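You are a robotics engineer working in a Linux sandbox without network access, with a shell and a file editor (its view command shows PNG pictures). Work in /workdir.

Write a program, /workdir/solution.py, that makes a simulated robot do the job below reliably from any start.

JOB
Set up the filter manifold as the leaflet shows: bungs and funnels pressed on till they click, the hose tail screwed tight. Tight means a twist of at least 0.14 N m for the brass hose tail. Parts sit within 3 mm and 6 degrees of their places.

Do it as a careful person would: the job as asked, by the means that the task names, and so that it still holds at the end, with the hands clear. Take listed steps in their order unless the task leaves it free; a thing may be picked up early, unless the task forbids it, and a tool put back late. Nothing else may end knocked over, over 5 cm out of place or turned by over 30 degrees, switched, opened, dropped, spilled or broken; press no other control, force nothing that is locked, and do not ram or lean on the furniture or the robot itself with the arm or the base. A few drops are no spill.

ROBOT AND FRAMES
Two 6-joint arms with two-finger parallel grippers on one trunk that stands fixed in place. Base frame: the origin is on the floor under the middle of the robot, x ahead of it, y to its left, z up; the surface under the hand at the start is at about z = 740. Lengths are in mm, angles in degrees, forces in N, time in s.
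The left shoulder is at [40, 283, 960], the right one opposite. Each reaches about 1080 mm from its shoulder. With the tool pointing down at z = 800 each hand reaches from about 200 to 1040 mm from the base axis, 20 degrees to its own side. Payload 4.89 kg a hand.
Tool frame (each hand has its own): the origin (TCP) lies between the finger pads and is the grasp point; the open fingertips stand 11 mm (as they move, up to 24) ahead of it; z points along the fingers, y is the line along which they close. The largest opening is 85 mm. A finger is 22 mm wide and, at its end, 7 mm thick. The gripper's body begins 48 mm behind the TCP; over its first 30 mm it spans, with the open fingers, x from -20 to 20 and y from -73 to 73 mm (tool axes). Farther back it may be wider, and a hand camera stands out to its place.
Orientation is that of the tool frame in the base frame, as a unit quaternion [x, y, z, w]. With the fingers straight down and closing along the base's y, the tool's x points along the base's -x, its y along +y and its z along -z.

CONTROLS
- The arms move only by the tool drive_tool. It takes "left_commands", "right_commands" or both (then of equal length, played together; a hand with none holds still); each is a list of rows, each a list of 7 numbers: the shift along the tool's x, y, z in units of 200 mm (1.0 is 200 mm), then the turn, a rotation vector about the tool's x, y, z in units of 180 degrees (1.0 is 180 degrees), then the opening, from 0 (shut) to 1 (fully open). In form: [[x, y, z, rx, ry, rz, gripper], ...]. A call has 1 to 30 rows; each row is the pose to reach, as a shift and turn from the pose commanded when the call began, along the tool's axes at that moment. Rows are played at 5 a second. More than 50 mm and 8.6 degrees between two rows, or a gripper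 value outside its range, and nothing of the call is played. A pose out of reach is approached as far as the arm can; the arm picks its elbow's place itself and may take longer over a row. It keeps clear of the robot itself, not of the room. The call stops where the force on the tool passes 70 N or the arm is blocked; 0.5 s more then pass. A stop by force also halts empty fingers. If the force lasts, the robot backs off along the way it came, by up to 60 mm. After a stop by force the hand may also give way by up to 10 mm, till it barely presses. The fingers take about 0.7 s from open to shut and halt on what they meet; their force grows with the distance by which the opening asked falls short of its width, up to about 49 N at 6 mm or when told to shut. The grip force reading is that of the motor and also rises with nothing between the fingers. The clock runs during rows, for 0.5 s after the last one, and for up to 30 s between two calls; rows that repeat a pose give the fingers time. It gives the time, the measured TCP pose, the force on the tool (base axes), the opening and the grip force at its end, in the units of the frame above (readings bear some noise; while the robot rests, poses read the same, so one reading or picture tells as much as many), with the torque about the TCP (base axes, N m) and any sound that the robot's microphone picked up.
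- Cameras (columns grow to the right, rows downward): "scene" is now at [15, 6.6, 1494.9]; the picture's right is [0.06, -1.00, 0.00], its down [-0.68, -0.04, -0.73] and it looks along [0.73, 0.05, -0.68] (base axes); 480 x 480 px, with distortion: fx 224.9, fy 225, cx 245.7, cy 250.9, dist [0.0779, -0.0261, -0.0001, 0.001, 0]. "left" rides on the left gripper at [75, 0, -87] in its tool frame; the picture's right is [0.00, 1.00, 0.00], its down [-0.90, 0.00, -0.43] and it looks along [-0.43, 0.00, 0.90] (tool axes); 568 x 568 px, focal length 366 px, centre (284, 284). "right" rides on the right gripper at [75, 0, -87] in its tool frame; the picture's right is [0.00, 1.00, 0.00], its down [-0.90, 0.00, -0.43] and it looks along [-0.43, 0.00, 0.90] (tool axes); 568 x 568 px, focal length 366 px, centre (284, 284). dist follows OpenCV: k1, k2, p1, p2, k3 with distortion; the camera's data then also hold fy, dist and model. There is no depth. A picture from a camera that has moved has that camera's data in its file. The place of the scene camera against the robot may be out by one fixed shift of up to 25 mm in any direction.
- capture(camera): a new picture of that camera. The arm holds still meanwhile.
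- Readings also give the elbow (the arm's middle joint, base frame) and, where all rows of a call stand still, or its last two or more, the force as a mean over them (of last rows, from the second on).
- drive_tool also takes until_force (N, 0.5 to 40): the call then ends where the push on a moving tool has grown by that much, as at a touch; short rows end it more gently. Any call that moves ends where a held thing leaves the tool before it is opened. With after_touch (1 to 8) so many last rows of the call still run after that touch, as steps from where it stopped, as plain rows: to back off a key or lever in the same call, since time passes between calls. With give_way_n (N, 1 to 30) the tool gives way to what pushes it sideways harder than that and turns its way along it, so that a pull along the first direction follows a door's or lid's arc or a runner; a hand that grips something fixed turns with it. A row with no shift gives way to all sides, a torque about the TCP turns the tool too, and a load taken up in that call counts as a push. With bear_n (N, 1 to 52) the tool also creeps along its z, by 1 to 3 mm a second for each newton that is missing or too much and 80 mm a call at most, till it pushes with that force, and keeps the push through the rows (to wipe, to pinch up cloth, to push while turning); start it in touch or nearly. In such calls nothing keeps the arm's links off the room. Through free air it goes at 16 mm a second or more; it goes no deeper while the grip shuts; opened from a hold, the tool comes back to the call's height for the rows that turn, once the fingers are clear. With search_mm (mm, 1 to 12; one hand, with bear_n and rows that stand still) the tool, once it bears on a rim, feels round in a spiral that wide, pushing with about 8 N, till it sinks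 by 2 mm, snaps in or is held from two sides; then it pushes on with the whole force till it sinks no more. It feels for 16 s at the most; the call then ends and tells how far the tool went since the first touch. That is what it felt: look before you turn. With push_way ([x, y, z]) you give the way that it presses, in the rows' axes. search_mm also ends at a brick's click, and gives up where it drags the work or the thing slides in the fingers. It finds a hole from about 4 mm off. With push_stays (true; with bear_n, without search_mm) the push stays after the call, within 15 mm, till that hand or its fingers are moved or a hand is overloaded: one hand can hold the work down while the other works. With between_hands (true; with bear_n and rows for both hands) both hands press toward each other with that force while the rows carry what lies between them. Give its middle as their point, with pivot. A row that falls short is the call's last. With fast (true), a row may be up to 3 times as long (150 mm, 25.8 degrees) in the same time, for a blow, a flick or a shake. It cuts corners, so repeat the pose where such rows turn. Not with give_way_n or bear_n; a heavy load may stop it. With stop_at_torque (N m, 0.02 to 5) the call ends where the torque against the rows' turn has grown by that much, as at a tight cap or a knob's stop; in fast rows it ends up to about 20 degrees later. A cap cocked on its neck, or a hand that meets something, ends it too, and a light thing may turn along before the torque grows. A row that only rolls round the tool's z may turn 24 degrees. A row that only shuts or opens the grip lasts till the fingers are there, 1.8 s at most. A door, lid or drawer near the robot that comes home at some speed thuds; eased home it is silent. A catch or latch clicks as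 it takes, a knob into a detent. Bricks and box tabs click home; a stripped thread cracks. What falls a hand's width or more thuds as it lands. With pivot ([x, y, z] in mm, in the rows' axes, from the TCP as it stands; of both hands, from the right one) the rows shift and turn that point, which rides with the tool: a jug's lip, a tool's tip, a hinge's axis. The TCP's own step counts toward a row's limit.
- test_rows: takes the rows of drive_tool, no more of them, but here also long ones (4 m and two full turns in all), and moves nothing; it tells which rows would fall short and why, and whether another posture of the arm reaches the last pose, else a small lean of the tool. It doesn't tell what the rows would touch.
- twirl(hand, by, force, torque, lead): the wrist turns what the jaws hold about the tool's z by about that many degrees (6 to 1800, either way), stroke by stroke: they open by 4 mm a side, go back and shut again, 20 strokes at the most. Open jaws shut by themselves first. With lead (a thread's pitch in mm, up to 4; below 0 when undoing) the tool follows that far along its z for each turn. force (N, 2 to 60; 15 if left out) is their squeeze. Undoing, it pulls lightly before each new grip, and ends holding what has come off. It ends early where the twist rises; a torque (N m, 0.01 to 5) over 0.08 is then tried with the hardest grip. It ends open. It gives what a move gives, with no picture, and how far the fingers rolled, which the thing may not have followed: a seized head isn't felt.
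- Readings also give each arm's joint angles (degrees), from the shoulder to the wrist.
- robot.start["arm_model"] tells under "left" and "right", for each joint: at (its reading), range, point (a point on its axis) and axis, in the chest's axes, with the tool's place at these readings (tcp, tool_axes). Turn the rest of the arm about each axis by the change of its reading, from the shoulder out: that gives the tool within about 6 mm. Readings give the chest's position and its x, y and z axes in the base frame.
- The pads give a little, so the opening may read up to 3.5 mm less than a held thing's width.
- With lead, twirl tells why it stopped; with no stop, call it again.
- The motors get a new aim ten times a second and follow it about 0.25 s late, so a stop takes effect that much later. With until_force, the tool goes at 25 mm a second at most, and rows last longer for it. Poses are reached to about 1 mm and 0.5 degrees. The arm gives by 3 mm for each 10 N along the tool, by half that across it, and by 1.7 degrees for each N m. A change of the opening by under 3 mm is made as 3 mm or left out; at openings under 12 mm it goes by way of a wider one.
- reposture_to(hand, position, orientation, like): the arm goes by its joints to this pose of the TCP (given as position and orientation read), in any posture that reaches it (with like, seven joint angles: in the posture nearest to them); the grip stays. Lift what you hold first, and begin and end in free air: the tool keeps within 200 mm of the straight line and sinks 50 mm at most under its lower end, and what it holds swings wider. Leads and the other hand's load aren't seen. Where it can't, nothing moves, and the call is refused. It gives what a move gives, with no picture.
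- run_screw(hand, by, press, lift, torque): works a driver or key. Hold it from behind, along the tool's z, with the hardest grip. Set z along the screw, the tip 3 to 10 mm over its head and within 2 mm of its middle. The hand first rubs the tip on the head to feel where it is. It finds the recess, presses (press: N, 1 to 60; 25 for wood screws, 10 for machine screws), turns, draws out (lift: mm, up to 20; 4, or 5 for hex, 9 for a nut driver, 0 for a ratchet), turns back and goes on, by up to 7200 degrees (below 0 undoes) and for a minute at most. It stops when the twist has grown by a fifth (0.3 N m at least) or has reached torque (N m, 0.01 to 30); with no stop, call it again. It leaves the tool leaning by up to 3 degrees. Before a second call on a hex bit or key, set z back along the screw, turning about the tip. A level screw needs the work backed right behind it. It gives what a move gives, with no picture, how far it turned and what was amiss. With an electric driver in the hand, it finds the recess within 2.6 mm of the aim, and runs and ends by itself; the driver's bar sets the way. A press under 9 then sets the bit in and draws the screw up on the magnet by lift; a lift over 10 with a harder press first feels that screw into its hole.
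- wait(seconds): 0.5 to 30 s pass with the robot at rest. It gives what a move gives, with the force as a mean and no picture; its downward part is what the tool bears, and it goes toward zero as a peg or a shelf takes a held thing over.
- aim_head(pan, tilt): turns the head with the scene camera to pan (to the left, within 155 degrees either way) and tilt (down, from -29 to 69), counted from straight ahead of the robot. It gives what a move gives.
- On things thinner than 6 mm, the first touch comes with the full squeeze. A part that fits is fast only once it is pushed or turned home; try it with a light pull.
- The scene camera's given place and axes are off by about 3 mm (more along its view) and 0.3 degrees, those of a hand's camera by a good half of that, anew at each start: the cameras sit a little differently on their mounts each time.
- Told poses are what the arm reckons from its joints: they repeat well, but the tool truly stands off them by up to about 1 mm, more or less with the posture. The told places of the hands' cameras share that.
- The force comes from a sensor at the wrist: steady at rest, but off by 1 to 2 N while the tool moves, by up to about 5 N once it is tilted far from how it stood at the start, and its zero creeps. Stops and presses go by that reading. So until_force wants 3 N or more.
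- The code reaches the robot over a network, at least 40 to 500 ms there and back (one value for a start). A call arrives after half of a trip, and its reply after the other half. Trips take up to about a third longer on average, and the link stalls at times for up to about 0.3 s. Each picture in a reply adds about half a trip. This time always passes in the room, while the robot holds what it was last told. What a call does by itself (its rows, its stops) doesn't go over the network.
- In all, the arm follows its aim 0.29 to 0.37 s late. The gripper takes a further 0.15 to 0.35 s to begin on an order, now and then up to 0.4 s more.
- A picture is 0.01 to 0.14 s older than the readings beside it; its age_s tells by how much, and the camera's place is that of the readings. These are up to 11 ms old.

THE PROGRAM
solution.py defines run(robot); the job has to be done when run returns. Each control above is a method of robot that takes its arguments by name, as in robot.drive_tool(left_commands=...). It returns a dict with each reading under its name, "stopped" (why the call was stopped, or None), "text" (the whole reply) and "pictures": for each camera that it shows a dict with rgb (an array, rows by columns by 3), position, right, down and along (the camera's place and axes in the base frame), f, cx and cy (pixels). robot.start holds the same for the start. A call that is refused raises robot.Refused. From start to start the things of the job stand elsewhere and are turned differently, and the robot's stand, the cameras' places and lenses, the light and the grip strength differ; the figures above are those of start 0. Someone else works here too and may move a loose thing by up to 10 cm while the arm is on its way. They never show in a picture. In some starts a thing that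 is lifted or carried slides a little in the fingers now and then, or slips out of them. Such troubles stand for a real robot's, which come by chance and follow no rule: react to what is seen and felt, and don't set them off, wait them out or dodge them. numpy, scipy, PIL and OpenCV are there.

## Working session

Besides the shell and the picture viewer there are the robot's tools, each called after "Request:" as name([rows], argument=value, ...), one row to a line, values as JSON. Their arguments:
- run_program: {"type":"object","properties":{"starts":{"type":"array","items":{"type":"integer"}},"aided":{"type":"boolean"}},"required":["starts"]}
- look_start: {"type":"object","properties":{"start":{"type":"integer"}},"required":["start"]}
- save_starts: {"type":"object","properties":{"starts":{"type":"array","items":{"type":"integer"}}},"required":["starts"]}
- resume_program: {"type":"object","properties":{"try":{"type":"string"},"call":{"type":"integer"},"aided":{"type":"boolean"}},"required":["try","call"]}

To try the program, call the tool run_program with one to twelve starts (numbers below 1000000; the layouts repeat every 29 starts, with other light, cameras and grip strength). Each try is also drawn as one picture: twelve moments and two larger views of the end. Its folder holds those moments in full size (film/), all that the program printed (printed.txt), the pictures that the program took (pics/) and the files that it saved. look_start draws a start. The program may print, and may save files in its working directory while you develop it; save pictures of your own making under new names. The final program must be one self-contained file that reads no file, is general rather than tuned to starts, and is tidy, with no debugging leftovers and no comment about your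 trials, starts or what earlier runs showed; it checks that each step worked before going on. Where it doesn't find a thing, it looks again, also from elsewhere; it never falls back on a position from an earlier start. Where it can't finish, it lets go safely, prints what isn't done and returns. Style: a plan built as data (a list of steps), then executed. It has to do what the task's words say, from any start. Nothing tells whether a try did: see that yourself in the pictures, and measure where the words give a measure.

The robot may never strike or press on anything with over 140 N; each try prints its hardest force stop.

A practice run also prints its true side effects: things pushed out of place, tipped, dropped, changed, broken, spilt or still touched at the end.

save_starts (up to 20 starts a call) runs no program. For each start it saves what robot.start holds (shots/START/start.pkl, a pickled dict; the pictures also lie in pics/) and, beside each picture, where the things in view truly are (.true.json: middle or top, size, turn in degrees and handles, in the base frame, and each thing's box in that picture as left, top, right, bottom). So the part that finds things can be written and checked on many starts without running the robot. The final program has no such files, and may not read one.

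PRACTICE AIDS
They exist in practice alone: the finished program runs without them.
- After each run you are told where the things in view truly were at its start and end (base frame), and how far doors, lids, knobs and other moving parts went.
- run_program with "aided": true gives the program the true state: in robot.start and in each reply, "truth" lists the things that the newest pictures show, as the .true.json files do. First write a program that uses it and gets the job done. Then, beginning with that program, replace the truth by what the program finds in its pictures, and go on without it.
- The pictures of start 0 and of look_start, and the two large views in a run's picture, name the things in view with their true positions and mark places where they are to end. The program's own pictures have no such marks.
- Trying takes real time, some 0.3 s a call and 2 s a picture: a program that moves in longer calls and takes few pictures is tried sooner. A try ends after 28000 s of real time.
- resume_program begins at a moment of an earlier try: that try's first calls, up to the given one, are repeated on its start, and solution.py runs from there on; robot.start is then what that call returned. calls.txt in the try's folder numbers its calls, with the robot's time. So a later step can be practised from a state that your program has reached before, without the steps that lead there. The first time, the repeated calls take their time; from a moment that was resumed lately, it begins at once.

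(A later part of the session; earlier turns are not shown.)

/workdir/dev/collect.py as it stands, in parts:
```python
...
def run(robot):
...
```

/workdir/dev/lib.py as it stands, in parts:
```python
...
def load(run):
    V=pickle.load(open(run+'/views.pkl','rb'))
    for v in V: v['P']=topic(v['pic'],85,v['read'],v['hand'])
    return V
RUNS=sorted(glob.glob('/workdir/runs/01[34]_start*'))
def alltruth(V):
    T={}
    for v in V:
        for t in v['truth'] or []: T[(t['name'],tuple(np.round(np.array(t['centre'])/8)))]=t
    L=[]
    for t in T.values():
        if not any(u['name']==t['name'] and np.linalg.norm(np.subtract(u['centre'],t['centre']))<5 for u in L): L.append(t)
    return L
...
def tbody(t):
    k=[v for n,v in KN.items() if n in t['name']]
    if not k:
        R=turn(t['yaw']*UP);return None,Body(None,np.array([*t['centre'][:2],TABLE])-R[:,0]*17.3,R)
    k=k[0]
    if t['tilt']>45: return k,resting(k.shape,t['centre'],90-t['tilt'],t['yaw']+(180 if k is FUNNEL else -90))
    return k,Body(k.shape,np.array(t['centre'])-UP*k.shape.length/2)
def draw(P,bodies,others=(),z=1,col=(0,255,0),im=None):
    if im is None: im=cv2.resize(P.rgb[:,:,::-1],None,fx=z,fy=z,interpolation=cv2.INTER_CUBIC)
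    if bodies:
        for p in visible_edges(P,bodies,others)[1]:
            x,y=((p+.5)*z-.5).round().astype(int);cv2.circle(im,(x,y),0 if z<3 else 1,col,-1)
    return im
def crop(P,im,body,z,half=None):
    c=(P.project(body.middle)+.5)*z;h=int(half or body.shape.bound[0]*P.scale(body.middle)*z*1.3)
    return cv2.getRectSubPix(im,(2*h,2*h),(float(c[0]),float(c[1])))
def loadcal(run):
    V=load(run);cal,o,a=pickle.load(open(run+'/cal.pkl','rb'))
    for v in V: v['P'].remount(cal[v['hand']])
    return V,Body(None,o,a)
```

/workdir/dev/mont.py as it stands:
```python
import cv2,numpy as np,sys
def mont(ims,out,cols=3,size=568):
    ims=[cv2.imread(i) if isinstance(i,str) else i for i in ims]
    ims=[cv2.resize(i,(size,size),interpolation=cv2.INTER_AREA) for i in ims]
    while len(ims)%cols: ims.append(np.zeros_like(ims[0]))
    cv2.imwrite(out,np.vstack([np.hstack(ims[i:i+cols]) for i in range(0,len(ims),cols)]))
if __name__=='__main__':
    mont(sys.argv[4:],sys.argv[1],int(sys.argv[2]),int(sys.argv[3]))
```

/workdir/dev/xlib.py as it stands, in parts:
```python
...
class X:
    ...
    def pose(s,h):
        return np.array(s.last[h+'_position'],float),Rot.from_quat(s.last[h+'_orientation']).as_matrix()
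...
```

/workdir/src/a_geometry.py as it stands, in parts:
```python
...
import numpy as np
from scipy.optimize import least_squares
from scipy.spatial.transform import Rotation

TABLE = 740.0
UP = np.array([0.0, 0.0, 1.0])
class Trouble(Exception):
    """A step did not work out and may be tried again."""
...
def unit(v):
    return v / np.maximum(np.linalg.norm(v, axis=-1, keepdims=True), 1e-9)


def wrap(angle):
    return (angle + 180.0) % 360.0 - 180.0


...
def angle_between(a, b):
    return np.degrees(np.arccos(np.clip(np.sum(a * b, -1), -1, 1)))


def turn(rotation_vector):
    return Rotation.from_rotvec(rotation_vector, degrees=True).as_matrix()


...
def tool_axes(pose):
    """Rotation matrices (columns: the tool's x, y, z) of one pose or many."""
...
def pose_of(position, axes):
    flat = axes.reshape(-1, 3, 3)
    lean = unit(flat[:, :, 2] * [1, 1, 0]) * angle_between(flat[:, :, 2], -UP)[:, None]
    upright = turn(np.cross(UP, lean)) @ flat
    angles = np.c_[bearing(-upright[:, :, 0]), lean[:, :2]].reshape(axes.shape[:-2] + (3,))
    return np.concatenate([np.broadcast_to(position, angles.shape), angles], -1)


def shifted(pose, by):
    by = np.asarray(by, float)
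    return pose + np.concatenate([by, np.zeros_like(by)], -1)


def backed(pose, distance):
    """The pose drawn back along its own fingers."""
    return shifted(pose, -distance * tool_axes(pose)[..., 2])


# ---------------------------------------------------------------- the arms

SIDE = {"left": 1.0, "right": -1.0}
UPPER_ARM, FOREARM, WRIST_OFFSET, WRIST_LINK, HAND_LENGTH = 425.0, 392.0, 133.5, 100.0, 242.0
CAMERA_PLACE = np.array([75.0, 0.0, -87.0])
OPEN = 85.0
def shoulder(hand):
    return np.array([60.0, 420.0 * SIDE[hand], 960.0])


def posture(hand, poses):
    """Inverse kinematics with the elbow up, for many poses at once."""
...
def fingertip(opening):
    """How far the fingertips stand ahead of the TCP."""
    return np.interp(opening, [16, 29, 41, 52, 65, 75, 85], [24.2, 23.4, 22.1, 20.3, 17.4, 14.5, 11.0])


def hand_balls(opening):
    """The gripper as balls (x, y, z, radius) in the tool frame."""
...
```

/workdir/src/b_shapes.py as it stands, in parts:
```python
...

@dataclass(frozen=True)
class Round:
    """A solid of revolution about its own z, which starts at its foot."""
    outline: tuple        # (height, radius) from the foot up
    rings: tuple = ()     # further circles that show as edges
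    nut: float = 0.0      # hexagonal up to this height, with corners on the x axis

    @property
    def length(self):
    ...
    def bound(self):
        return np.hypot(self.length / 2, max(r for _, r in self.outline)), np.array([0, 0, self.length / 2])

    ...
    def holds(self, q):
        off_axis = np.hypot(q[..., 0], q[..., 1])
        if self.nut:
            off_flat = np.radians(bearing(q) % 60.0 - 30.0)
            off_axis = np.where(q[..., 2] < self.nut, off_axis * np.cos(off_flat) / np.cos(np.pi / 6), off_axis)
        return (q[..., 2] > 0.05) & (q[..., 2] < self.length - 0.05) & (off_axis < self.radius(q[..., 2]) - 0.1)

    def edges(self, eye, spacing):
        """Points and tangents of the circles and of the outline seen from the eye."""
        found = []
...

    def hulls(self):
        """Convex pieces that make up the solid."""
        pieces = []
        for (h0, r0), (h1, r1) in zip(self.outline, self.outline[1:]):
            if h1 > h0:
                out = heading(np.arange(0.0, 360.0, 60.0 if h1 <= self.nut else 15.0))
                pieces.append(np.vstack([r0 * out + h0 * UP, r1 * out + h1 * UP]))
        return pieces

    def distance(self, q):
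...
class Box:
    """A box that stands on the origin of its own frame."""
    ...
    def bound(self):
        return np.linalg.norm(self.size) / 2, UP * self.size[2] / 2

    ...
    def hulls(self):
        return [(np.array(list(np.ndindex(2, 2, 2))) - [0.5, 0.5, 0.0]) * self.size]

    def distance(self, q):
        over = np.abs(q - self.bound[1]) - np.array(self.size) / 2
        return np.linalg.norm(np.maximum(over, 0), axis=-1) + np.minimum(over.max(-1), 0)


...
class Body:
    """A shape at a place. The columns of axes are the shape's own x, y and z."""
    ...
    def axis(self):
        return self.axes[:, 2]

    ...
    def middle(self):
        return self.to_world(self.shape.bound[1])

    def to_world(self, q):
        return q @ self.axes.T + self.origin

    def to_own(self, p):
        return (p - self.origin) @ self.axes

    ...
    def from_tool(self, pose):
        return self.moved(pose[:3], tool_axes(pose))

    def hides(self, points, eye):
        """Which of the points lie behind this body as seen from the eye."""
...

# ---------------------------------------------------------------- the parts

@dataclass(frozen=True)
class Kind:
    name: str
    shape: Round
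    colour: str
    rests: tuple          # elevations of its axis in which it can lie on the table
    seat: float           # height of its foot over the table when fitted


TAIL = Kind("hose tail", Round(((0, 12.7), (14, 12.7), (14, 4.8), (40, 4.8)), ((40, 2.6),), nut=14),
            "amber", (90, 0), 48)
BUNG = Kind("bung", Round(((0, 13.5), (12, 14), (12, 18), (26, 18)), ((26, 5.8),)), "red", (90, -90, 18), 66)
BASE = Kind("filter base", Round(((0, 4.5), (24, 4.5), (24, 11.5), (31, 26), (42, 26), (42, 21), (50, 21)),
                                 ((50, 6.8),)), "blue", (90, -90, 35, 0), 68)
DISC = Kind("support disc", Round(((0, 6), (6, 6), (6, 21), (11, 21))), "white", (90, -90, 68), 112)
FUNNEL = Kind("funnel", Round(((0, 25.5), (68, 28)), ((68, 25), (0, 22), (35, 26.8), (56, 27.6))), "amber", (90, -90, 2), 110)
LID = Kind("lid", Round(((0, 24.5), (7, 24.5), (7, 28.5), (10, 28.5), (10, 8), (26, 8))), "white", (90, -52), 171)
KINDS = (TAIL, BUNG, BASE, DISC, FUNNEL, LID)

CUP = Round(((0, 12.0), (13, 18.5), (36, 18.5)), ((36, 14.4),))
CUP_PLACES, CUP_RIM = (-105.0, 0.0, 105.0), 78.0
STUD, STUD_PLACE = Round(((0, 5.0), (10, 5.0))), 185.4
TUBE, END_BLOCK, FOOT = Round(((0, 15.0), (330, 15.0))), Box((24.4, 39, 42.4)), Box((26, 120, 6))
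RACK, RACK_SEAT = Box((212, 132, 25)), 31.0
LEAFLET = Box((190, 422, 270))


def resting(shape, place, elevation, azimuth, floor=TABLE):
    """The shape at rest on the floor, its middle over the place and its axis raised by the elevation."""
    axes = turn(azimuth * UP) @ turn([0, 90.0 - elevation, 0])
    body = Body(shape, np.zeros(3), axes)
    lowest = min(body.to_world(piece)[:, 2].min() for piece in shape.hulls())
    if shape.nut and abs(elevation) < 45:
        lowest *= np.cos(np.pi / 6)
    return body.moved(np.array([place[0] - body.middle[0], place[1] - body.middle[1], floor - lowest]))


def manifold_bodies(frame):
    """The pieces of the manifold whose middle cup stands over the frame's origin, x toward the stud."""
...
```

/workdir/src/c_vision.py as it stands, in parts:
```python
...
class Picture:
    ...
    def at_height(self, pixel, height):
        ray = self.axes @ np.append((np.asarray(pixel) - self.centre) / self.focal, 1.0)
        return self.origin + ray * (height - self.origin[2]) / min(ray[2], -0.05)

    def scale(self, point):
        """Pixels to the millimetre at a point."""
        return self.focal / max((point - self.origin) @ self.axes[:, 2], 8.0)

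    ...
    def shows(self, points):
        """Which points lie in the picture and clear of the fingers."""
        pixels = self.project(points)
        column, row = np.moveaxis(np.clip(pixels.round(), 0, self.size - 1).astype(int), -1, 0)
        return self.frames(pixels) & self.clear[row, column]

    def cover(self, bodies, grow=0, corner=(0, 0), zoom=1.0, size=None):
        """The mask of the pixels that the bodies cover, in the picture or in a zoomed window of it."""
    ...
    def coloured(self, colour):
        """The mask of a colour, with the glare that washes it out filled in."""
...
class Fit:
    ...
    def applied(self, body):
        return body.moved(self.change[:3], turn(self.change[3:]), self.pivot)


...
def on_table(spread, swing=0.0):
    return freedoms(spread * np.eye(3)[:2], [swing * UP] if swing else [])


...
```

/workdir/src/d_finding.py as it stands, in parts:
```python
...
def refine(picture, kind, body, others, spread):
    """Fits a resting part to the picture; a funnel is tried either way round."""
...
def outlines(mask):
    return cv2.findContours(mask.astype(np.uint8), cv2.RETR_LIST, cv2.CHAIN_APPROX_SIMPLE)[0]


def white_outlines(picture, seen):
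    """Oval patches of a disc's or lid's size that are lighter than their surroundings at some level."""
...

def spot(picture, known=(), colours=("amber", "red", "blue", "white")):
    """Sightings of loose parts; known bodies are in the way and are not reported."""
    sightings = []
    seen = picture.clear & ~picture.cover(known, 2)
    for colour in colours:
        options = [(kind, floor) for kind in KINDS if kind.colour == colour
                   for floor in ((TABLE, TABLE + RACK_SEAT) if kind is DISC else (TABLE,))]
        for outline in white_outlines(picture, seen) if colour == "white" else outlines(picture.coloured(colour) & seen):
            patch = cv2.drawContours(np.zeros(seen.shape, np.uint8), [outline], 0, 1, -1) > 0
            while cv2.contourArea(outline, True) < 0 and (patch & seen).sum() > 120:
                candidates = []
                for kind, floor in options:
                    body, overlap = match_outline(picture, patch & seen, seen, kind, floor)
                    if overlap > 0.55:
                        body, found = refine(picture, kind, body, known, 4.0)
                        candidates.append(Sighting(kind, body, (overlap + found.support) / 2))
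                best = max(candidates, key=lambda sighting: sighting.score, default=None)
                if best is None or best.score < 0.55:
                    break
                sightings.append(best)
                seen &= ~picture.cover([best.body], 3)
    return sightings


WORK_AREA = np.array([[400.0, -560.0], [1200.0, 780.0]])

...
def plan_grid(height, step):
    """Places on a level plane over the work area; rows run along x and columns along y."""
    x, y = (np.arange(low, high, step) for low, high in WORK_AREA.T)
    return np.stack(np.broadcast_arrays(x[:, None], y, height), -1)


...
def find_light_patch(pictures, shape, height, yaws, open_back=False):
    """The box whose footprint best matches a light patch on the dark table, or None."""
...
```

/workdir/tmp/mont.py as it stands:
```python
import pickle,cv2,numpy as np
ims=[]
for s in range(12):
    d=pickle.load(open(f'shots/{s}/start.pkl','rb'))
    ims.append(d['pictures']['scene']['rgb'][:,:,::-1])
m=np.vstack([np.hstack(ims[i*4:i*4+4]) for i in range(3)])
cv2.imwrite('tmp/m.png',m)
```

```bash
cd /workdir && python3 - <<'E'
import re
p='src/b_shapes.py';s=open(p).read()
i=s.index('# ---------------------------------------------------------------- the parts')
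j=s.index('def resting(')
s=s[:i]+'''# ---------------------------------------------------------------- the parts

CUP = Round(((0, 12.0), (13, 18.5), (36, 18.5)), ((36, 14.4),))
CUP_PLACES, CUP_RIM = (-105.0, 0.0, 105.0), 78.0
STUD, STUD_PLACE = Round(((0, 5.0), (10, 5.0))), 185.4
TUBE, END_BLOCK, FOOT = Round(((0, 15.0), (330, 15.0))), Box((24.4, 39, 42.4)), Box((26, 120, 6))
RACK, RACK_SEAT = Box((212, 132, 25)), 31.0
LEAFLET_FOOTPRINT, LEAFLET_FACE, LEAFLET_LEAN = Box((190, 422, 1)), Box((4, 430, 320)), 24.0

STEEP = tuple(range(-35, 36, 5))
ASLANT = tuple(sign * angle for angle in (40, 45, *range(50, 181, 10)) for sign in (-1, 1))


@dataclass(frozen=True)
class Hold:
    """A way to grip a part, with the pads closing across its axis."""
    height: float             # where on the axis, from the foot
    width: float
    bite: float               # how far the fingertips reach past that point
    angles: tuple             # between the fingers and the axis; 0 is from straight above
    floor: float = -np.inf    # the height on the part that the fingertips stay above
    shut: float = 0.0         # the opening asked for while it is held


@dataclass(frozen=True)
class Kind:
    name: str
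    shape: Round
    colour: str
    rests: tuple              # elevations of its axis in which it can lie on the table
    places: tuple             # where along the manifold it is fitted
    seat: float               # height of its foot over the table when fitted
    entry: float              # how far it goes into or over its seat
    fitting: Hold
    turning: Hold
    pressing: Hold = None     # how the fingertips press it till it clicks


TAIL = Kind("hose tail", Round(((0, 12.7), (14, 12.7), (14, 4.8), (40, 4.8)), ((40, 2.6),), nut=14),
            "amber", (90, 0), (STUD_PLACE,), 48, 8.4,
            Hold(7, 22, 5, (0,)), Hold(31, 9.6, 3.6, tuple(a for a in STEEP + ASLANT if abs(a) <= 120)))
BUNG = Kind("bung", Round(((0, 13.5), (12, 14), (12, 18), (26, 18)), ((26, 5.8),)),
            "red", (90, -90, 18, 0), CUP_PLACES, 66, 12,
            Hold(19, 36, 6, STEEP[1:-1], 13, 32), Hold(19, 36, 6, ASLANT, shut=32), Hold(26, 12, 0, STEEP, 26))
BASE = Kind("filter base", Round(((0, 4.5), (24, 4.5), (24, 11.5), (31, 26), (42, 26), (42, 21), (50, 21)), ((50, 6.8),)),
            "blue", (90, -90, 35, 0), CUP_PLACES, 68, 24, Hold(36.5, 52, 11, STEEP), Hold(36.5, 52, 11, ASLANT))
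DISC = Kind("support disc", Round(((0, 6), (6, 6), (6, 21), (11, 21))),
            "white", (90, -90, 68), CUP_PLACES, 112, 6, Hold(8.5, 42, 4, STEEP, -1), Hold(8.5, 42, 2, ASLANT))
FUNNEL = Kind("funnel", Round(((0, 25.5), (68, 28)), ((68, 25), (0, 22), (35, 26.8), (56, 27.6))),
              "amber", (90, -90, 2), CUP_PLACES, 110, 13,
              Hold(54, 55, 12, STEEP), Hold(40, 54, 14, ASLANT), Hold(68, 46, 0, STEEP, 68))
LID = Kind("lid", Round(((0, 24.5), (7, 24.5), (7, 28.5), (10, 28.5), (10, 8), (26, 8))),
           "white", (90, -52), CUP_PLACES, 171, 7, Hold(18, 16, 6, STEEP, 11), Hold(8.5, 57, 2, ASLANT))
KINDS = (TAIL, BUNG, BASE, DISC, FUNNEL, LID)


@dataclass(eq=False)
class Part:
    kind: Kind
    body: Body
    score: float = 1.0        # how well it matched the picture in which it was found
    detail: float = 0.0       # pixels to the millimetre in the closest look at it


'''+s[j:]
open(p,'w').write(s)
p='src/d_finding.py';s=open(p).read()
s=s.replace('''@dataclass
class Sighting:
    kind: Kind
    body: Body
    score: float


''','')
s=s.replace("candidates.append(Sighting(kind, body, (overlap + found.support) / 2))","candidates.append(Part(kind, body, (overlap + found.support) / 2, picture.scale(body.middle)))")
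s=s.replace("WORK_AREA = np.array([[400.0, -560.0], [1200.0, 780.0]])","WORK_AREA = np.array([[400.0, -560.0], [1260.0, 780.0]])")
open(p,'w').write(s)
p='src/a_geometry.py';s=open(p).read()
s=s.replace("from scipy.optimize import least_squares\n","from scipy.sparse.csgraph import dijkstra\n")
s=s.replace('''

# ---------------------------------------------------------------- the arms''','''

def lean_of(pose):
    return np.hypot(pose[..., 4], pose[..., 5])


# ---------------------------------------------------------------- the arms''').replace("[..., 2])\n\n\ndef lean_of","[..., 2])\n\n\ndef lean_of")
open(p,'w').write(s)
E
cat > src/e_bench.py <<'E'


# ---------------------------------------------------------------- what is on the table

def showing(picture, body, others):
    """The share of a body that the picture would show."""
    points = body.to_world(np.vstack(body.shape.hulls())[::3])
    shown = picture.shows(points)
    for other in others:
        if shown.any():
            shown &= ~other.hides(points, picture.origin)
    return shown.mean()


class Bench:
    """What the robot believes to be on the table."""

    def __init__(self):
        self.frame = None
        self.fixtures = []
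        self.loose = []
        self.fitted = []
        self.ground = None

    def seat(self, kind, place):
        return Body(kind.shape, self.frame.to_world(np.array([place, 0.0, kind.seat])), self.frame.axes)

    def assembly(self):
        if self.frame is None:
            return []
        return manifold_bodies(self.frame) + [self.seat(kind, place) for kind, place in self.fitted]

    def obstacles(self, but=None):
        return self.assembly() + self.fixtures + [part.body for part in self.loose if part is not but]

    def parts(self, kind):
        """The loose parts of a kind that are still needed, in their order along the manifold."""
        needed = sum((kind, place) not in self.fitted for place in kind.places)
        likely = sorted((part for part in self.loose if part.kind is kind), key=lambda part: -part.score)
        return sorted(likely[:needed], key=lambda part: self.frame.to_own(part.body.middle)[0])

    def missing(self):
        return [kind for kind in KINDS
                if len(self.parts(kind)) + sum(done is kind for done, _ in self.fitted) < len(kind.places)]

    def find_fixtures(self, pictures):
        rack = find_light_patch(pictures, RACK, RACK.size[2], np.arange(-90, 90, 3.0))
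        leaflet = find_light_patch(pictures, LEAFLET_FOOTPRINT, 0.0, np.arange(-30, 31, 2.5), open_back=True)
        self.fixtures = [rack] if rack else []
        if leaflet:
            foot = leaflet.to_world(np.array([-LEAFLET_FOOTPRINT.size[0] / 2, 0.0, 0.0]))
            self.fixtures.append(Body(LEAFLET_FACE, foot, leaflet.axes @ turn([0, LEAFLET_LEAN, 0])))

    def confirm(self, picture, part, held=(), spread=5.0):
        """Fits a loose part to the picture; tells whether it is there."""
        body, found = refine(picture, part.kind, part.body, [*self.obstacles(part), *held], spread)
        if found.support > 0.55:
            part.body, part.detail = body, picture.scale(body.middle)
        return found.support > 0.55

    def absorb(self, picture, held=()):
        """Brings the list of loose parts in line with a picture."""
        for part in list(self.loose):
            if (picture.scale(part.body.middle) > 0.8 * min(part.detail, 1.5)
                    and showing(picture, part.body, [*self.obstacles(part), *held]) > 0.6
                    and not self.confirm(picture, part, held)):
                self.loose.remove(part)
        solid = [*self.assembly(), *held]
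        for new in spot(picture, solid + [part.body for part in self.loose]):
            if new.score > 0.62 and showing(picture, new.body, solid) > 0.7:
                rivals = [part for part in self.loose if np.linalg.norm(part.body.middle - new.body.middle) < 30]
                if all(new.score > rival.score for rival in rivals):
                    self.loose = [part for part in self.loose if part not in rivals] + [new]

    def track_manifold(self, picture, held=(), spread=3.0):
        """Fits the manifold, with what is on it, to the picture; tells whether it is there."""
        others = [*held, *(part.body for part in self.loose)]
        pivot = self.frame.origin + CUP_RIM * UP
        found = fit(picture, self.assembly(), on_table(spread, spread / 4), others, 2 * spread, pivot)
        if found.support > 0.45:
            self.frame = found.applied(self.frame)
        return found.support > 0.45

    def mark_ground(self):
        """Notes the part of the table that is known to be bare between the things on it."""
        places = [part.body.middle[:2] for kind in KINDS for part in self.parts(kind)] + [self.frame.origin[:2]]
        self.ground = cv2.convexHull(np.array(places, np.float32))

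    def free_places(self, part, goal, count):
        """Places with room to set the part down, the handiest first."""
        places = plan_grid(TABLE + 25, 25.0).reshape(-1, 3)
        places = places[[cv2.pointPolygonTest(self.ground, place[:2].tolist(), True) > 10 for place in places]]
        room = np.min([body.shape.distance(body.to_own(places)) for body in self.obstacles(part)], 0)
        detour = sum(np.linalg.norm(places - end.middle, axis=1) for end in (part.body, goal))
        chosen = []
        for i in np.argsort(detour + 0.5 * places[:, 0] - 6 * np.minimum(room, 90)):
            if room[i] > part.kind.shape.bound[0] + 18 and all(np.linalg.norm(places[i] - p) > 70 for p in chosen):
                chosen.append(places[i])
        return chosen[:count]
E
cat > src/f_planning.py <<'E'


# ---------------------------------------------------------------- planning motions

FAR = 40.0
HOVER, LIFT, PLAY = 70.0, 45.0, 22.0


def gaps(hand, poses, balls, obstacles):
    """For each pose, how far the hand and the arm stay from the table and from the obstacles."""
    arm = posture(hand, poses)
    knuckle, link, out = arm["knuckle"], arm["wrist"] - arm["knuckle"], arm["outward"]
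    forearm = knuckle + WRIST_OFFSET * out
    joints = [knuckle + share * link for share in (-0.2, 0.4)] + [knuckle + way * out for way in (70, 150)]
    joints += [forearm + share * (arm["elbow"] - forearm) for share in (0.15, 0.3, 0.45, 0.6)]
    centres = np.concatenate([poses[:, None, :3] + balls[:, :3] @ arm["axes"].swapaxes(1, 2), np.stack(joints, 1)], 1)
    radii = np.broadcast_to(np.append(balls[:, 3], [50.0] * len(joints)), centres.shape[:2])
    low, high = (centres - radii[..., None]).min(1), (centres + radii[..., None]).max(1)
    gap = np.full(len(poses), FAR)
    for body in obstacles:
        corners = body.to_world(np.vstack(body.shape.hulls()))
        near = np.all((low < corners.max(0) + FAR) & (high > corners.min(0) - FAR), 1)
        if near.any():
            gap[near] = np.minimum(gap[near], (body.shape.distance(body.to_own(centres[near])) - radii[near]).min(1))
    return low[:, 2] - TABLE, gap


def between(hand, start, goal, step, swing):
    """Poses on the straight way to the goal, turning the way that the wrist allows."""
    ends = np.array([start, goal])
    arm = posture(hand, ends)
    natural = arm["swing"] + arm["roll"]
    ends[:, 3] = natural + wrap(ends[:, 3] - natural)
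    way = ends[1] - ends[0]
    count = int(np.ceil(max(np.linalg.norm(way[:3]) / step, np.linalg.norm(way[3:]) / swing, 1)))
    return ends[0] + way * np.linspace(0, 1, count + 1)[1:, None]


def route(hand, start, goal, balls, obstacles):
    """The corners of a short way to the goal that keeps clear of the obstacles and within reach."""
    def raised(pose, level):
        inward = unit((shoulder(hand) - pose[:3]) * [1, 1, 0])
        poses = shifted(pose, max(level - pose[2], 0.0) * UP + np.arange(0.0, 300.0, 10.0)[:, None] * inward)
        return poses[np.argmax(posture(hand, poses)["spare"] > 8)]

    def cost(corners):
        poses = np.vstack([start, *(between(hand, a, b, 15.0, 6.0) for a, b in zip([start, *corners], corners))])
        spare = posture(hand, poses)["spare"]
        if spare.min() < min(spare[0], spare[-1], 1.0) - 1:
            return np.inf
        floor, gap = gaps(hand, poses, balls, obstacles)
        if gap.min() < min(gap[0], gap[-1], 10.0) - 2 or floor.min() < min(floor[0], floor[-1], 15.0) - 2:
            return np.inf
        tight = np.clip(1 - np.minimum(gap, floor - 50) / 32, 0, 1.5)
        return len(poses) + 25 * np.sum(tight ** 2) + 3 * len(corners)

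    levels = TABLE + np.array([110, 150, 200, 250, 300, 360])
    ways = [[goal]] + [[raised(start, level), raised(goal, level)] + [goal] for level in levels]
    round_about = [[raised(start, level), np.array([x, y * SIDE[hand], level, 0, 0, 0]), raised(goal, level), goal]
                   for level in levels[1:] for x, y in ((520, 300), (600, 50), (700, 450))]
    for choice in (ways, round_about):
        costs = [cost(corners) for corners in choice]
        if min(costs) < np.inf:
            return choice[np.argmin(costs)]
    raise Trouble("there is no clear way for the arm")


def view_pose(hand, target, distance, yaw, obstacles):
    """A pose from which the hand's camera looks down on the target, past the fingers."""
    angles = np.array(np.meshgrid(np.arange(-180, 180, 15.0), np.arange(-30, 41, 5.0), np.arange(-30, 31, 7.5)))
    poses = np.c_[np.zeros((angles[0].size, 3)), angles.reshape(3, -1).T]
    axes = tool_axes(poses)
    ray = axes @ turn([0, -14, 0]) @ UP
    poses[:, :3] = target - distance * ray - axes @ CAMERA_PLACE
    costs = angle_between(ray, -UP) + 0.6 * np.abs(wrap(poses[:, 3] - yaw)) + 1e3 * (posture(hand, poses)["spare"] < 8)
    best = np.argsort(costs)[:300]
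    floor, gap = gaps(hand, poses[best], hand_balls(OPEN), obstacles)
    usable = best[(np.minimum(floor, gap) > 25) & (costs[best] < 1e3)]
    if not len(usable):
        raise Trouble("the camera cannot get a view of that place")
    return poses[usable[0]]


def aligned(pose, load, target):
    """The pose nearest to the given one that brings the load (a body in the tool frame) onto the target."""
    now = load.from_tool(pose).axis
    axes = turn(unit(np.cross(now, target.axis)) * angle_between(now, target.axis)) @ tool_axes(pose)
    return pose_of(target.origin - axes @ load.origin, axes)


# ---------------------------------------------------------------- planning grasps

def grasp_poses(hold, body):
    """Tool poses for each angle of the hold (rows) and each spin about the part's axis (columns)."""
    angles = np.array(hold.angles, float)[:, None]
    spins = np.arange(30.0, 360.0, 60.0) if hold.height < body.shape.nut else np.arange(0.0, 360.0, 10.0)
    axes = body.axes @ turn(spins[:, None] * UP) @ turn((angles + 180) * [0, 1, 0])[:, None]
    slant = np.radians(angles)
    bite = np.minimum(hold.bite, (hold.height - hold.floor - 11 * np.abs(np.sin(slant))) / np.abs(np.cos(slant)))
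    return pose_of(body.to_world(hold.height * UP) - (fingertip(hold.width) - bite)[..., None] * axes[..., 2], axes)


def best_grasps(hand, hold, body, obstacles=None):
    """For each angle of the hold, the cost and the pose of its best grasp; without obstacles, only reach counts."""
    poses = grasp_poses(hold, body)
    costs = np.where(lean_of(poses) < 53, (lean_of(poses) / 40) ** 2, np.inf)
    able = costs < np.inf
    if able.any():
        tried = poses[able]
        arm = posture(hand, np.stack([tried, backed(tried, HOVER), shifted(tried, LIFT * UP)]))
        spare = arm["spare"].min(0)
        costs[able] += np.where(spare > 4, np.clip(1 - spare / 40, 0, 1) ** 2 + 0.5 * (arm["roll"][0] / 180) ** 2, np.inf)
    able = costs < np.inf
    if able.any() and obstacles is not None:
        tried = poses[able]
        checks = [(tried, hold.width), (shifted(tried, LIFT * UP), hold.width)]
        checks += [(backed(tried, way), hold.width + PLAY) for way in (0, HOVER / 2, HOVER)]
        floor, gap = np.min([gaps(hand, at, hand_balls(opening), obstacles) for at, opening in checks], 0)
        costs[able] += np.where((floor > 1.8) & (gap > 3.5), 2 * np.clip(1 - gap / 20, 0, 1) ** 2, np.inf)
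    return costs.min(1), poses[np.arange(len(poses)), costs.argmin(1)]


def apart_from(seat, obstacles):
    """The obstacles that do not stand right under a seat."""
    return [body for body in obstacles if np.hypot(*(body.middle - seat.origin)[:2]) > 20]


@dataclass
class Leg:
    """One carry: the part is gripped at the first pose and let go at the second, where it stands as goal does."""
    hand: str
    hold: Hold
    pick: np.ndarray
    put: np.ndarray
    goal: Body
    final: bool


def next_leg(bench, part, seat):
    """The first carry of the cheapest chain that brings the part to its seat, by way of the table if need be."""
    kind, obstacles, leg_cost = part.kind, bench.obstacles(part), 2.0
    choices = [(hand, hold) for hand in SIDE for hold in (kind.fitting, kind.turning)]
    grips = [(hand, hold, angle) for hand, hold in choices for angle in hold.angles]

    def options(body, exact):
        near = apart_from(seat, obstacles) if body is seat else obstacles
        costs, poses = map(np.concatenate, zip(*(best_grasps(*choice, body, near if exact else None) for choice in choices)))
        if body is seat:
            costs += [(angle / 30) ** 2 if hold is kind.fitting else np.inf for _, hold, angle in grips]
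        elif body is not part.body and kind is BASE and body.axis[2] > 0.99:
            costs += 2.0
        return costs, poses

    def cheapest():
        while True:
            costs = np.array([table[0] for table in tables])
            totals, previous = dijkstra((costs[:, None] + costs).min(2) + leg_cost, indices=0, return_predecessors=True)
            chain = [1]
            while previous[chain[0]] >= 0:
                chain.insert(0, previous[chain[0]])
            if totals[1] == np.inf or checked.issuperset(chain):
                return totals[1], chain
            index = min(set(chain) - checked)
            tables[index] = options(stations[index], True)
            checked.add(index)

    def staging(elevations, count):
        return [resting(kind.shape, place, elevation, azimuth) for place in bench.free_places(part, seat, count)
                for elevation in elevations for azimuth in (range(0, 360, 45) if abs(elevation) < 90 else [0])]

    stations, tables, checked = [part.body, seat], [], set()
    for legs, (elevations, count) in enumerate((((), 0), ([90], 24), ([e for e in kind.rests if 0 <= e < 45], 5)), 1):
        stations += staging(elevations, count) if elevations else []
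        tables += [options(body, False) for body in stations[len(tables):]]
        total, chain = cheapest()
        if total < (legs + 1) * (leg_cost + 1):
            break
    if total == np.inf:
        raise Trouble(f"no grip brings the {kind.name} to its place")
    (pick_costs, picks), (put_costs, puts) = tables[0], tables[chain[1]]
    best = np.argmin(pick_costs + put_costs)
    return Leg(*grips[best][:2], picks[best], puts[best], stations[chain[1]], chain[1] == 1)
E
sed -i 's/^def hulls/XX/' src/b_shapes.py
cat > dev/t11.py <<'E'
from lib import *
import multiprocessing as mp
def one(run):
    V,fr=loadcal(run);PP=[v['P'] for v in V if v['tag']=='survey'];t=time.time()
    B=Bench();B.frame=fr;B.find_fixtures(PP)
    for v in V: B.absorb(v['P'])
    out=[run[-8:]+' t=%.1f missing %s'%(time.time()-t,[k.name for k in B.missing()])]
    T=[tbody(t) for t in alltruth(V)];T=[x for x in T if x[0]]
    for p in B.loose:
        c=[(np.linalg.norm(b.middle-p.body.middle),angle_between(b.axis,p.body.axis)) for k,b in T if k is p.kind]
        e=min(c) if c else (999,0)
        if e[0]>3 or e[1]>6 or p.score<.7: out.append('   %s %s sc %.2f det %.2f err %.1f %.0f %s'%(p.kind.name,p.body.middle.round(),p.score,p.detail,*e,'' if p in B.parts(p.kind) else 'extra'))
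    pickle.dump(([(KINDS.index(p.kind),p.body.origin,p.body.axes,p.score) for p in B.loose],[(f.shape.size,f.origin,f.axes) for f in B.fixtures]),open(run+'/bench.pkl','wb'))
    return '\n'.join(out)
with mp.Pool(2) as P:
    for o in P.imap(one,RUNS): print(o,flush=True)
E
cd dev && OMP_NUM_THREADS=1 timeout 570 python3 t11.py
```

```text
_start29 t=9.7 missing []
   support disc [934. 407. 776.] sc 0.77 det 0.82 err 4.1 0 
   support disc [796. 403. 746.] sc 0.74 det 0.81 err 34.5 0 
   hose tail [732. -89. 751.] sc 0.77 det 1.16 err 999.0 0 
_start30 t=9.5 missing []
_start31 t=10.0 missing ['filter base']
   filter base [699. 490. 765.] sc 0.82 det 0.88 err 3.2 0 
   lid [ 657. -235.  753.] sc 0.69 det 0.98 err 1.3 0 
   hose tail [ 744. -256.  751.] sc 0.66 det 1.08 err 999.0 0 
_start32 t=9.7 missing ['filter base']
   lid [ 907. -188.  753.] sc 0.78 det 0.79 err 3.0 0 
   hose tail [931.   2. 751.] sc 0.62 det 0.97 err 999.0 0 
_start33 t=9.1 missing []
   hose tail [601.  11. 751.] sc 0.69 det 1.30 err 999.0 0 
   lid [ 978. -204.  753.] sc 0.78 det 0.77 err 3.1 0 
_start34 t=10.3 missing []
   hose tail [ 642. -209.  751.] sc 0.75 det 0.88 err 999.0 0 
_start36 t=9.6 missing []
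_start39 t=10.5 missing []
   lid [ 944. -270.  753.] sc 0.77 det 0.86 err 3.1 0 
   hose tail [759.  73. 751.] sc 0.71 det 1.30 err 999.0 0 
_start41 t=9.1 missing ['filter base']
   funnel [1002. -323.  767.] sc 0.84 det 0.82 err 3.6 3 
_start42 t=9.0 missing []
   hose tail [ 794. -122.  751.] sc 0.68 det 1.08 err 999.0 0 
_start44 t=9.5 missing []
   hose tail [ 589. -123.  751.] sc 0.69 det 0.92 err 999.0 0 
_start47 t=9.0 missing []
   hose tail [ 883. -137.  751.] sc 0.81 det 0.95 err 999.0 0 
_start49 t=10.1 missing []
   hose tail [778.  -7. 751.] sc 0.65 det 0.98 err 999.0 0 
_start50 t=8.6 missing []
   hose tail [532. -52. 751.] sc 0.68 det 0.95 err 999.0 0 
_start51 t=8.9 missing []
   hose tail [544. 238. 751.] sc 0.73 det 1.05 err 999.0 0 
   bung [500. 406. 753.] sc 0.87 det 0.96 err 3.2 0 
   lid [ 848. -211.  753.] sc 0.85 det 1.00 err 3.2 0 
_start55 t=10.3 missing []
   hose tail [590.  86. 751.] sc 0.67 det 1.14 err 999.0 0 
```

```bash
cd /workdir && python3 - <<'E'
p='src/d_finding.py';s=open(p).read()
s=s.replace('''def spot(picture, known=(), colours=("amber", "red", "blue", "white")):
    """Sightings of loose parts; known bodies are in the way and are not reported."""
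    sightings = []
    seen = picture.clear & ~picture.cover(known, 2)
    for colour in colours:
        options = [(kind, floor) for kind in KINDS if kind.colour == colour
                   for floor in ((TABLE, TABLE + RACK_SEAT) if kind is DISC else (TABLE,))]
        for outline in white_outlines(picture, seen) if colour == "white" else outlines(picture.coloured(colour) & seen):
            patch = cv2.drawContours(np.zeros(seen.shape, np.uint8), [outline], 0, 1, -1) > 0
            while cv2.contourArea(outline, True) < 0 and (patch & seen).sum() > 120:
                candidates = []
                for kind, floor in options:
''','''def spot(picture, known, rack):
    """The loose parts in a picture; known bodies are in the way and are not reported."""
    sightings = []
    seen = picture.clear & ~picture.cover(known, 2)
    for colour in ("amber", "red", "blue", "white"):
        for outline in white_outlines(picture, seen) if colour == "white" else outlines(picture.coloured(colour) & seen):
            patch = cv2.drawContours(np.zeros(seen.shape, np.uint8), [outline], 0, 1, -1) > 0
            place = picture.at_height(outline.mean((0, 1)), TABLE + RACK_SEAT)
            racked = rack is not None and rack.shape.distance(rack.to_own(place)) < 12
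            while cv2.contourArea(outline, True) < 0 and (patch & seen).sum() > 120:
                candidates = []
                for kind in (kind for kind in KINDS if kind.colour == colour):
                    floor = TABLE + RACK_SEAT * (racked and kind is DISC)
''')
open(p,'w').write(s)
p='src/e_bench.py';s=open(p).read()
s=s.replace("self.frame = None\n        self.fixtures = []","self.frame = self.rack = None\n        self.fixtures = []")
s=s.replace("rack = find_light_patch(pictures, RACK","self.rack = find_light_patch(pictures, RACK").replace("[rack] if rack else []","[self.rack] if self.rack else []")
s=s.replace("for part in self.loose]):\n            if new.score","for part in self.loose], self.rack):\n            if new.score")
open(p,'w').write(s)
E
cat > dev/t12.py <<'E'
from lib import *
ims=[]
for ri,pl in ((2,(897,171)),(3,(983,353)),(8,(946,162))):
    V,fr=loadcal(RUNS[ri]);B=Bench();B.frame=fr
    b=resting(BASE.shape,pl,90,0)
    for v in V:
        P=v['P']
        if P.shows(b.middle):
            s=[x for x in spot(P,B.assembly(),None) if np.linalg.norm(x.body.middle-b.middle)<40]
            print(ri,v['tag'],round(showing(P,b,B.assembly()),2),round(P.scale(b.middle),2),[(x.kind.name,round(x.score,2),x.body.middle.round(),x.body.axis.round(1)) for x in s],round(refine(P,BASE,b,B.assembly(),5)[1].support,2))
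            ims.append(crop(P,draw(P,[b],z=3),b,3))
mont(ims,'/workdir/tmp/m.png',8,200)
E
cd dev && python3 t12.py
```

```text
2 survey 1.0 0.9 [('filter base', 0.79, array([895., 171., 765.]), array([0., 0., 1.]))] 0.64
2 survey 1.0 0.81 [('filter base', 0.81, array([894., 172., 765.]), array([0., 0., 1.]))] 0.69
2 calib 1.0 1.18 [('filter base', 0.75, array([895., 171., 765.]), array([0., 0., 1.]))] 0.56
2 calib 0.77 0.98 [('filter base', 0.59, array([906., 183., 758.]), array([-0.2, -0.8,  0.6]))] 0.55
2 survey 1.0 0.88 [('filter base', 0.77, array([896., 172., 765.]), array([0., 0., 1.]))] 0.59
2 calib 1.0 1.21 [('filter base', 0.74, array([897., 170., 765.]), array([0., 0., 1.]))] 0.54
2 calib 0.83 0.96 [('filter base', 0.77, array([896., 170., 765.]), array([0., 0., 1.]))] 0.58
2 calib 0.84 1.06 [('filter base', 0.77, array([896., 169., 765.]), array([0., 0., 1.]))] 0.58
3 survey 1.0 0.92 [('filter base', 0.81, array([981., 354., 765.]), array([0., 0., 1.]))] 0.66
3 survey 1.0 0.88 [('filter base', 0.81, array([981., 354., 765.]), array([0., 0., 1.]))] 0.68
3 calib 0.97 1.24 [('filter base', 0.76, array([981., 353., 765.]), array([0., 0., 1.]))] 0.57
3 calib 0.72 0.98 [] 0.58
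3 calib 0.84 1.05 [('filter base', 0.79, array([981., 353., 765.]), array([0., 0., 1.]))] 0.62
3 calib 1.0 1.1 [('filter base', 0.75, array([982., 353., 765.]), array([0., 0., 1.]))] 0.55
3 calib 1.0 1.13 [('filter base', 0.74, array([981., 352., 765.]), array([0., 0., 1.]))] 0.55
3 calib 1.0 1.13 [('filter base', 0.75, array([981., 352., 765.]), array([0., 0., 1.]))] 0.56
8 survey 1.0 0.87 [('filter base', 0.79, array([947., 162., 765.]), array([0., 0., 1.]))] 0.63
8 survey 1.0 0.81 [('filter base', 0.78, array([947., 161., 765.]), array([0., 0., 1.]))] 0.62
8 calib 0.77 1.2 [('filter base', 0.68, array([947., 162., 765.]), array([0., 0., 1.]))] 0.45
8 survey 1.0 0.89 [('filter base', 0.79, array([945., 162., 765.]), array([0., 0., 1.]))] 0.62
8 calib 0.77 1.26 [] 0.5
```

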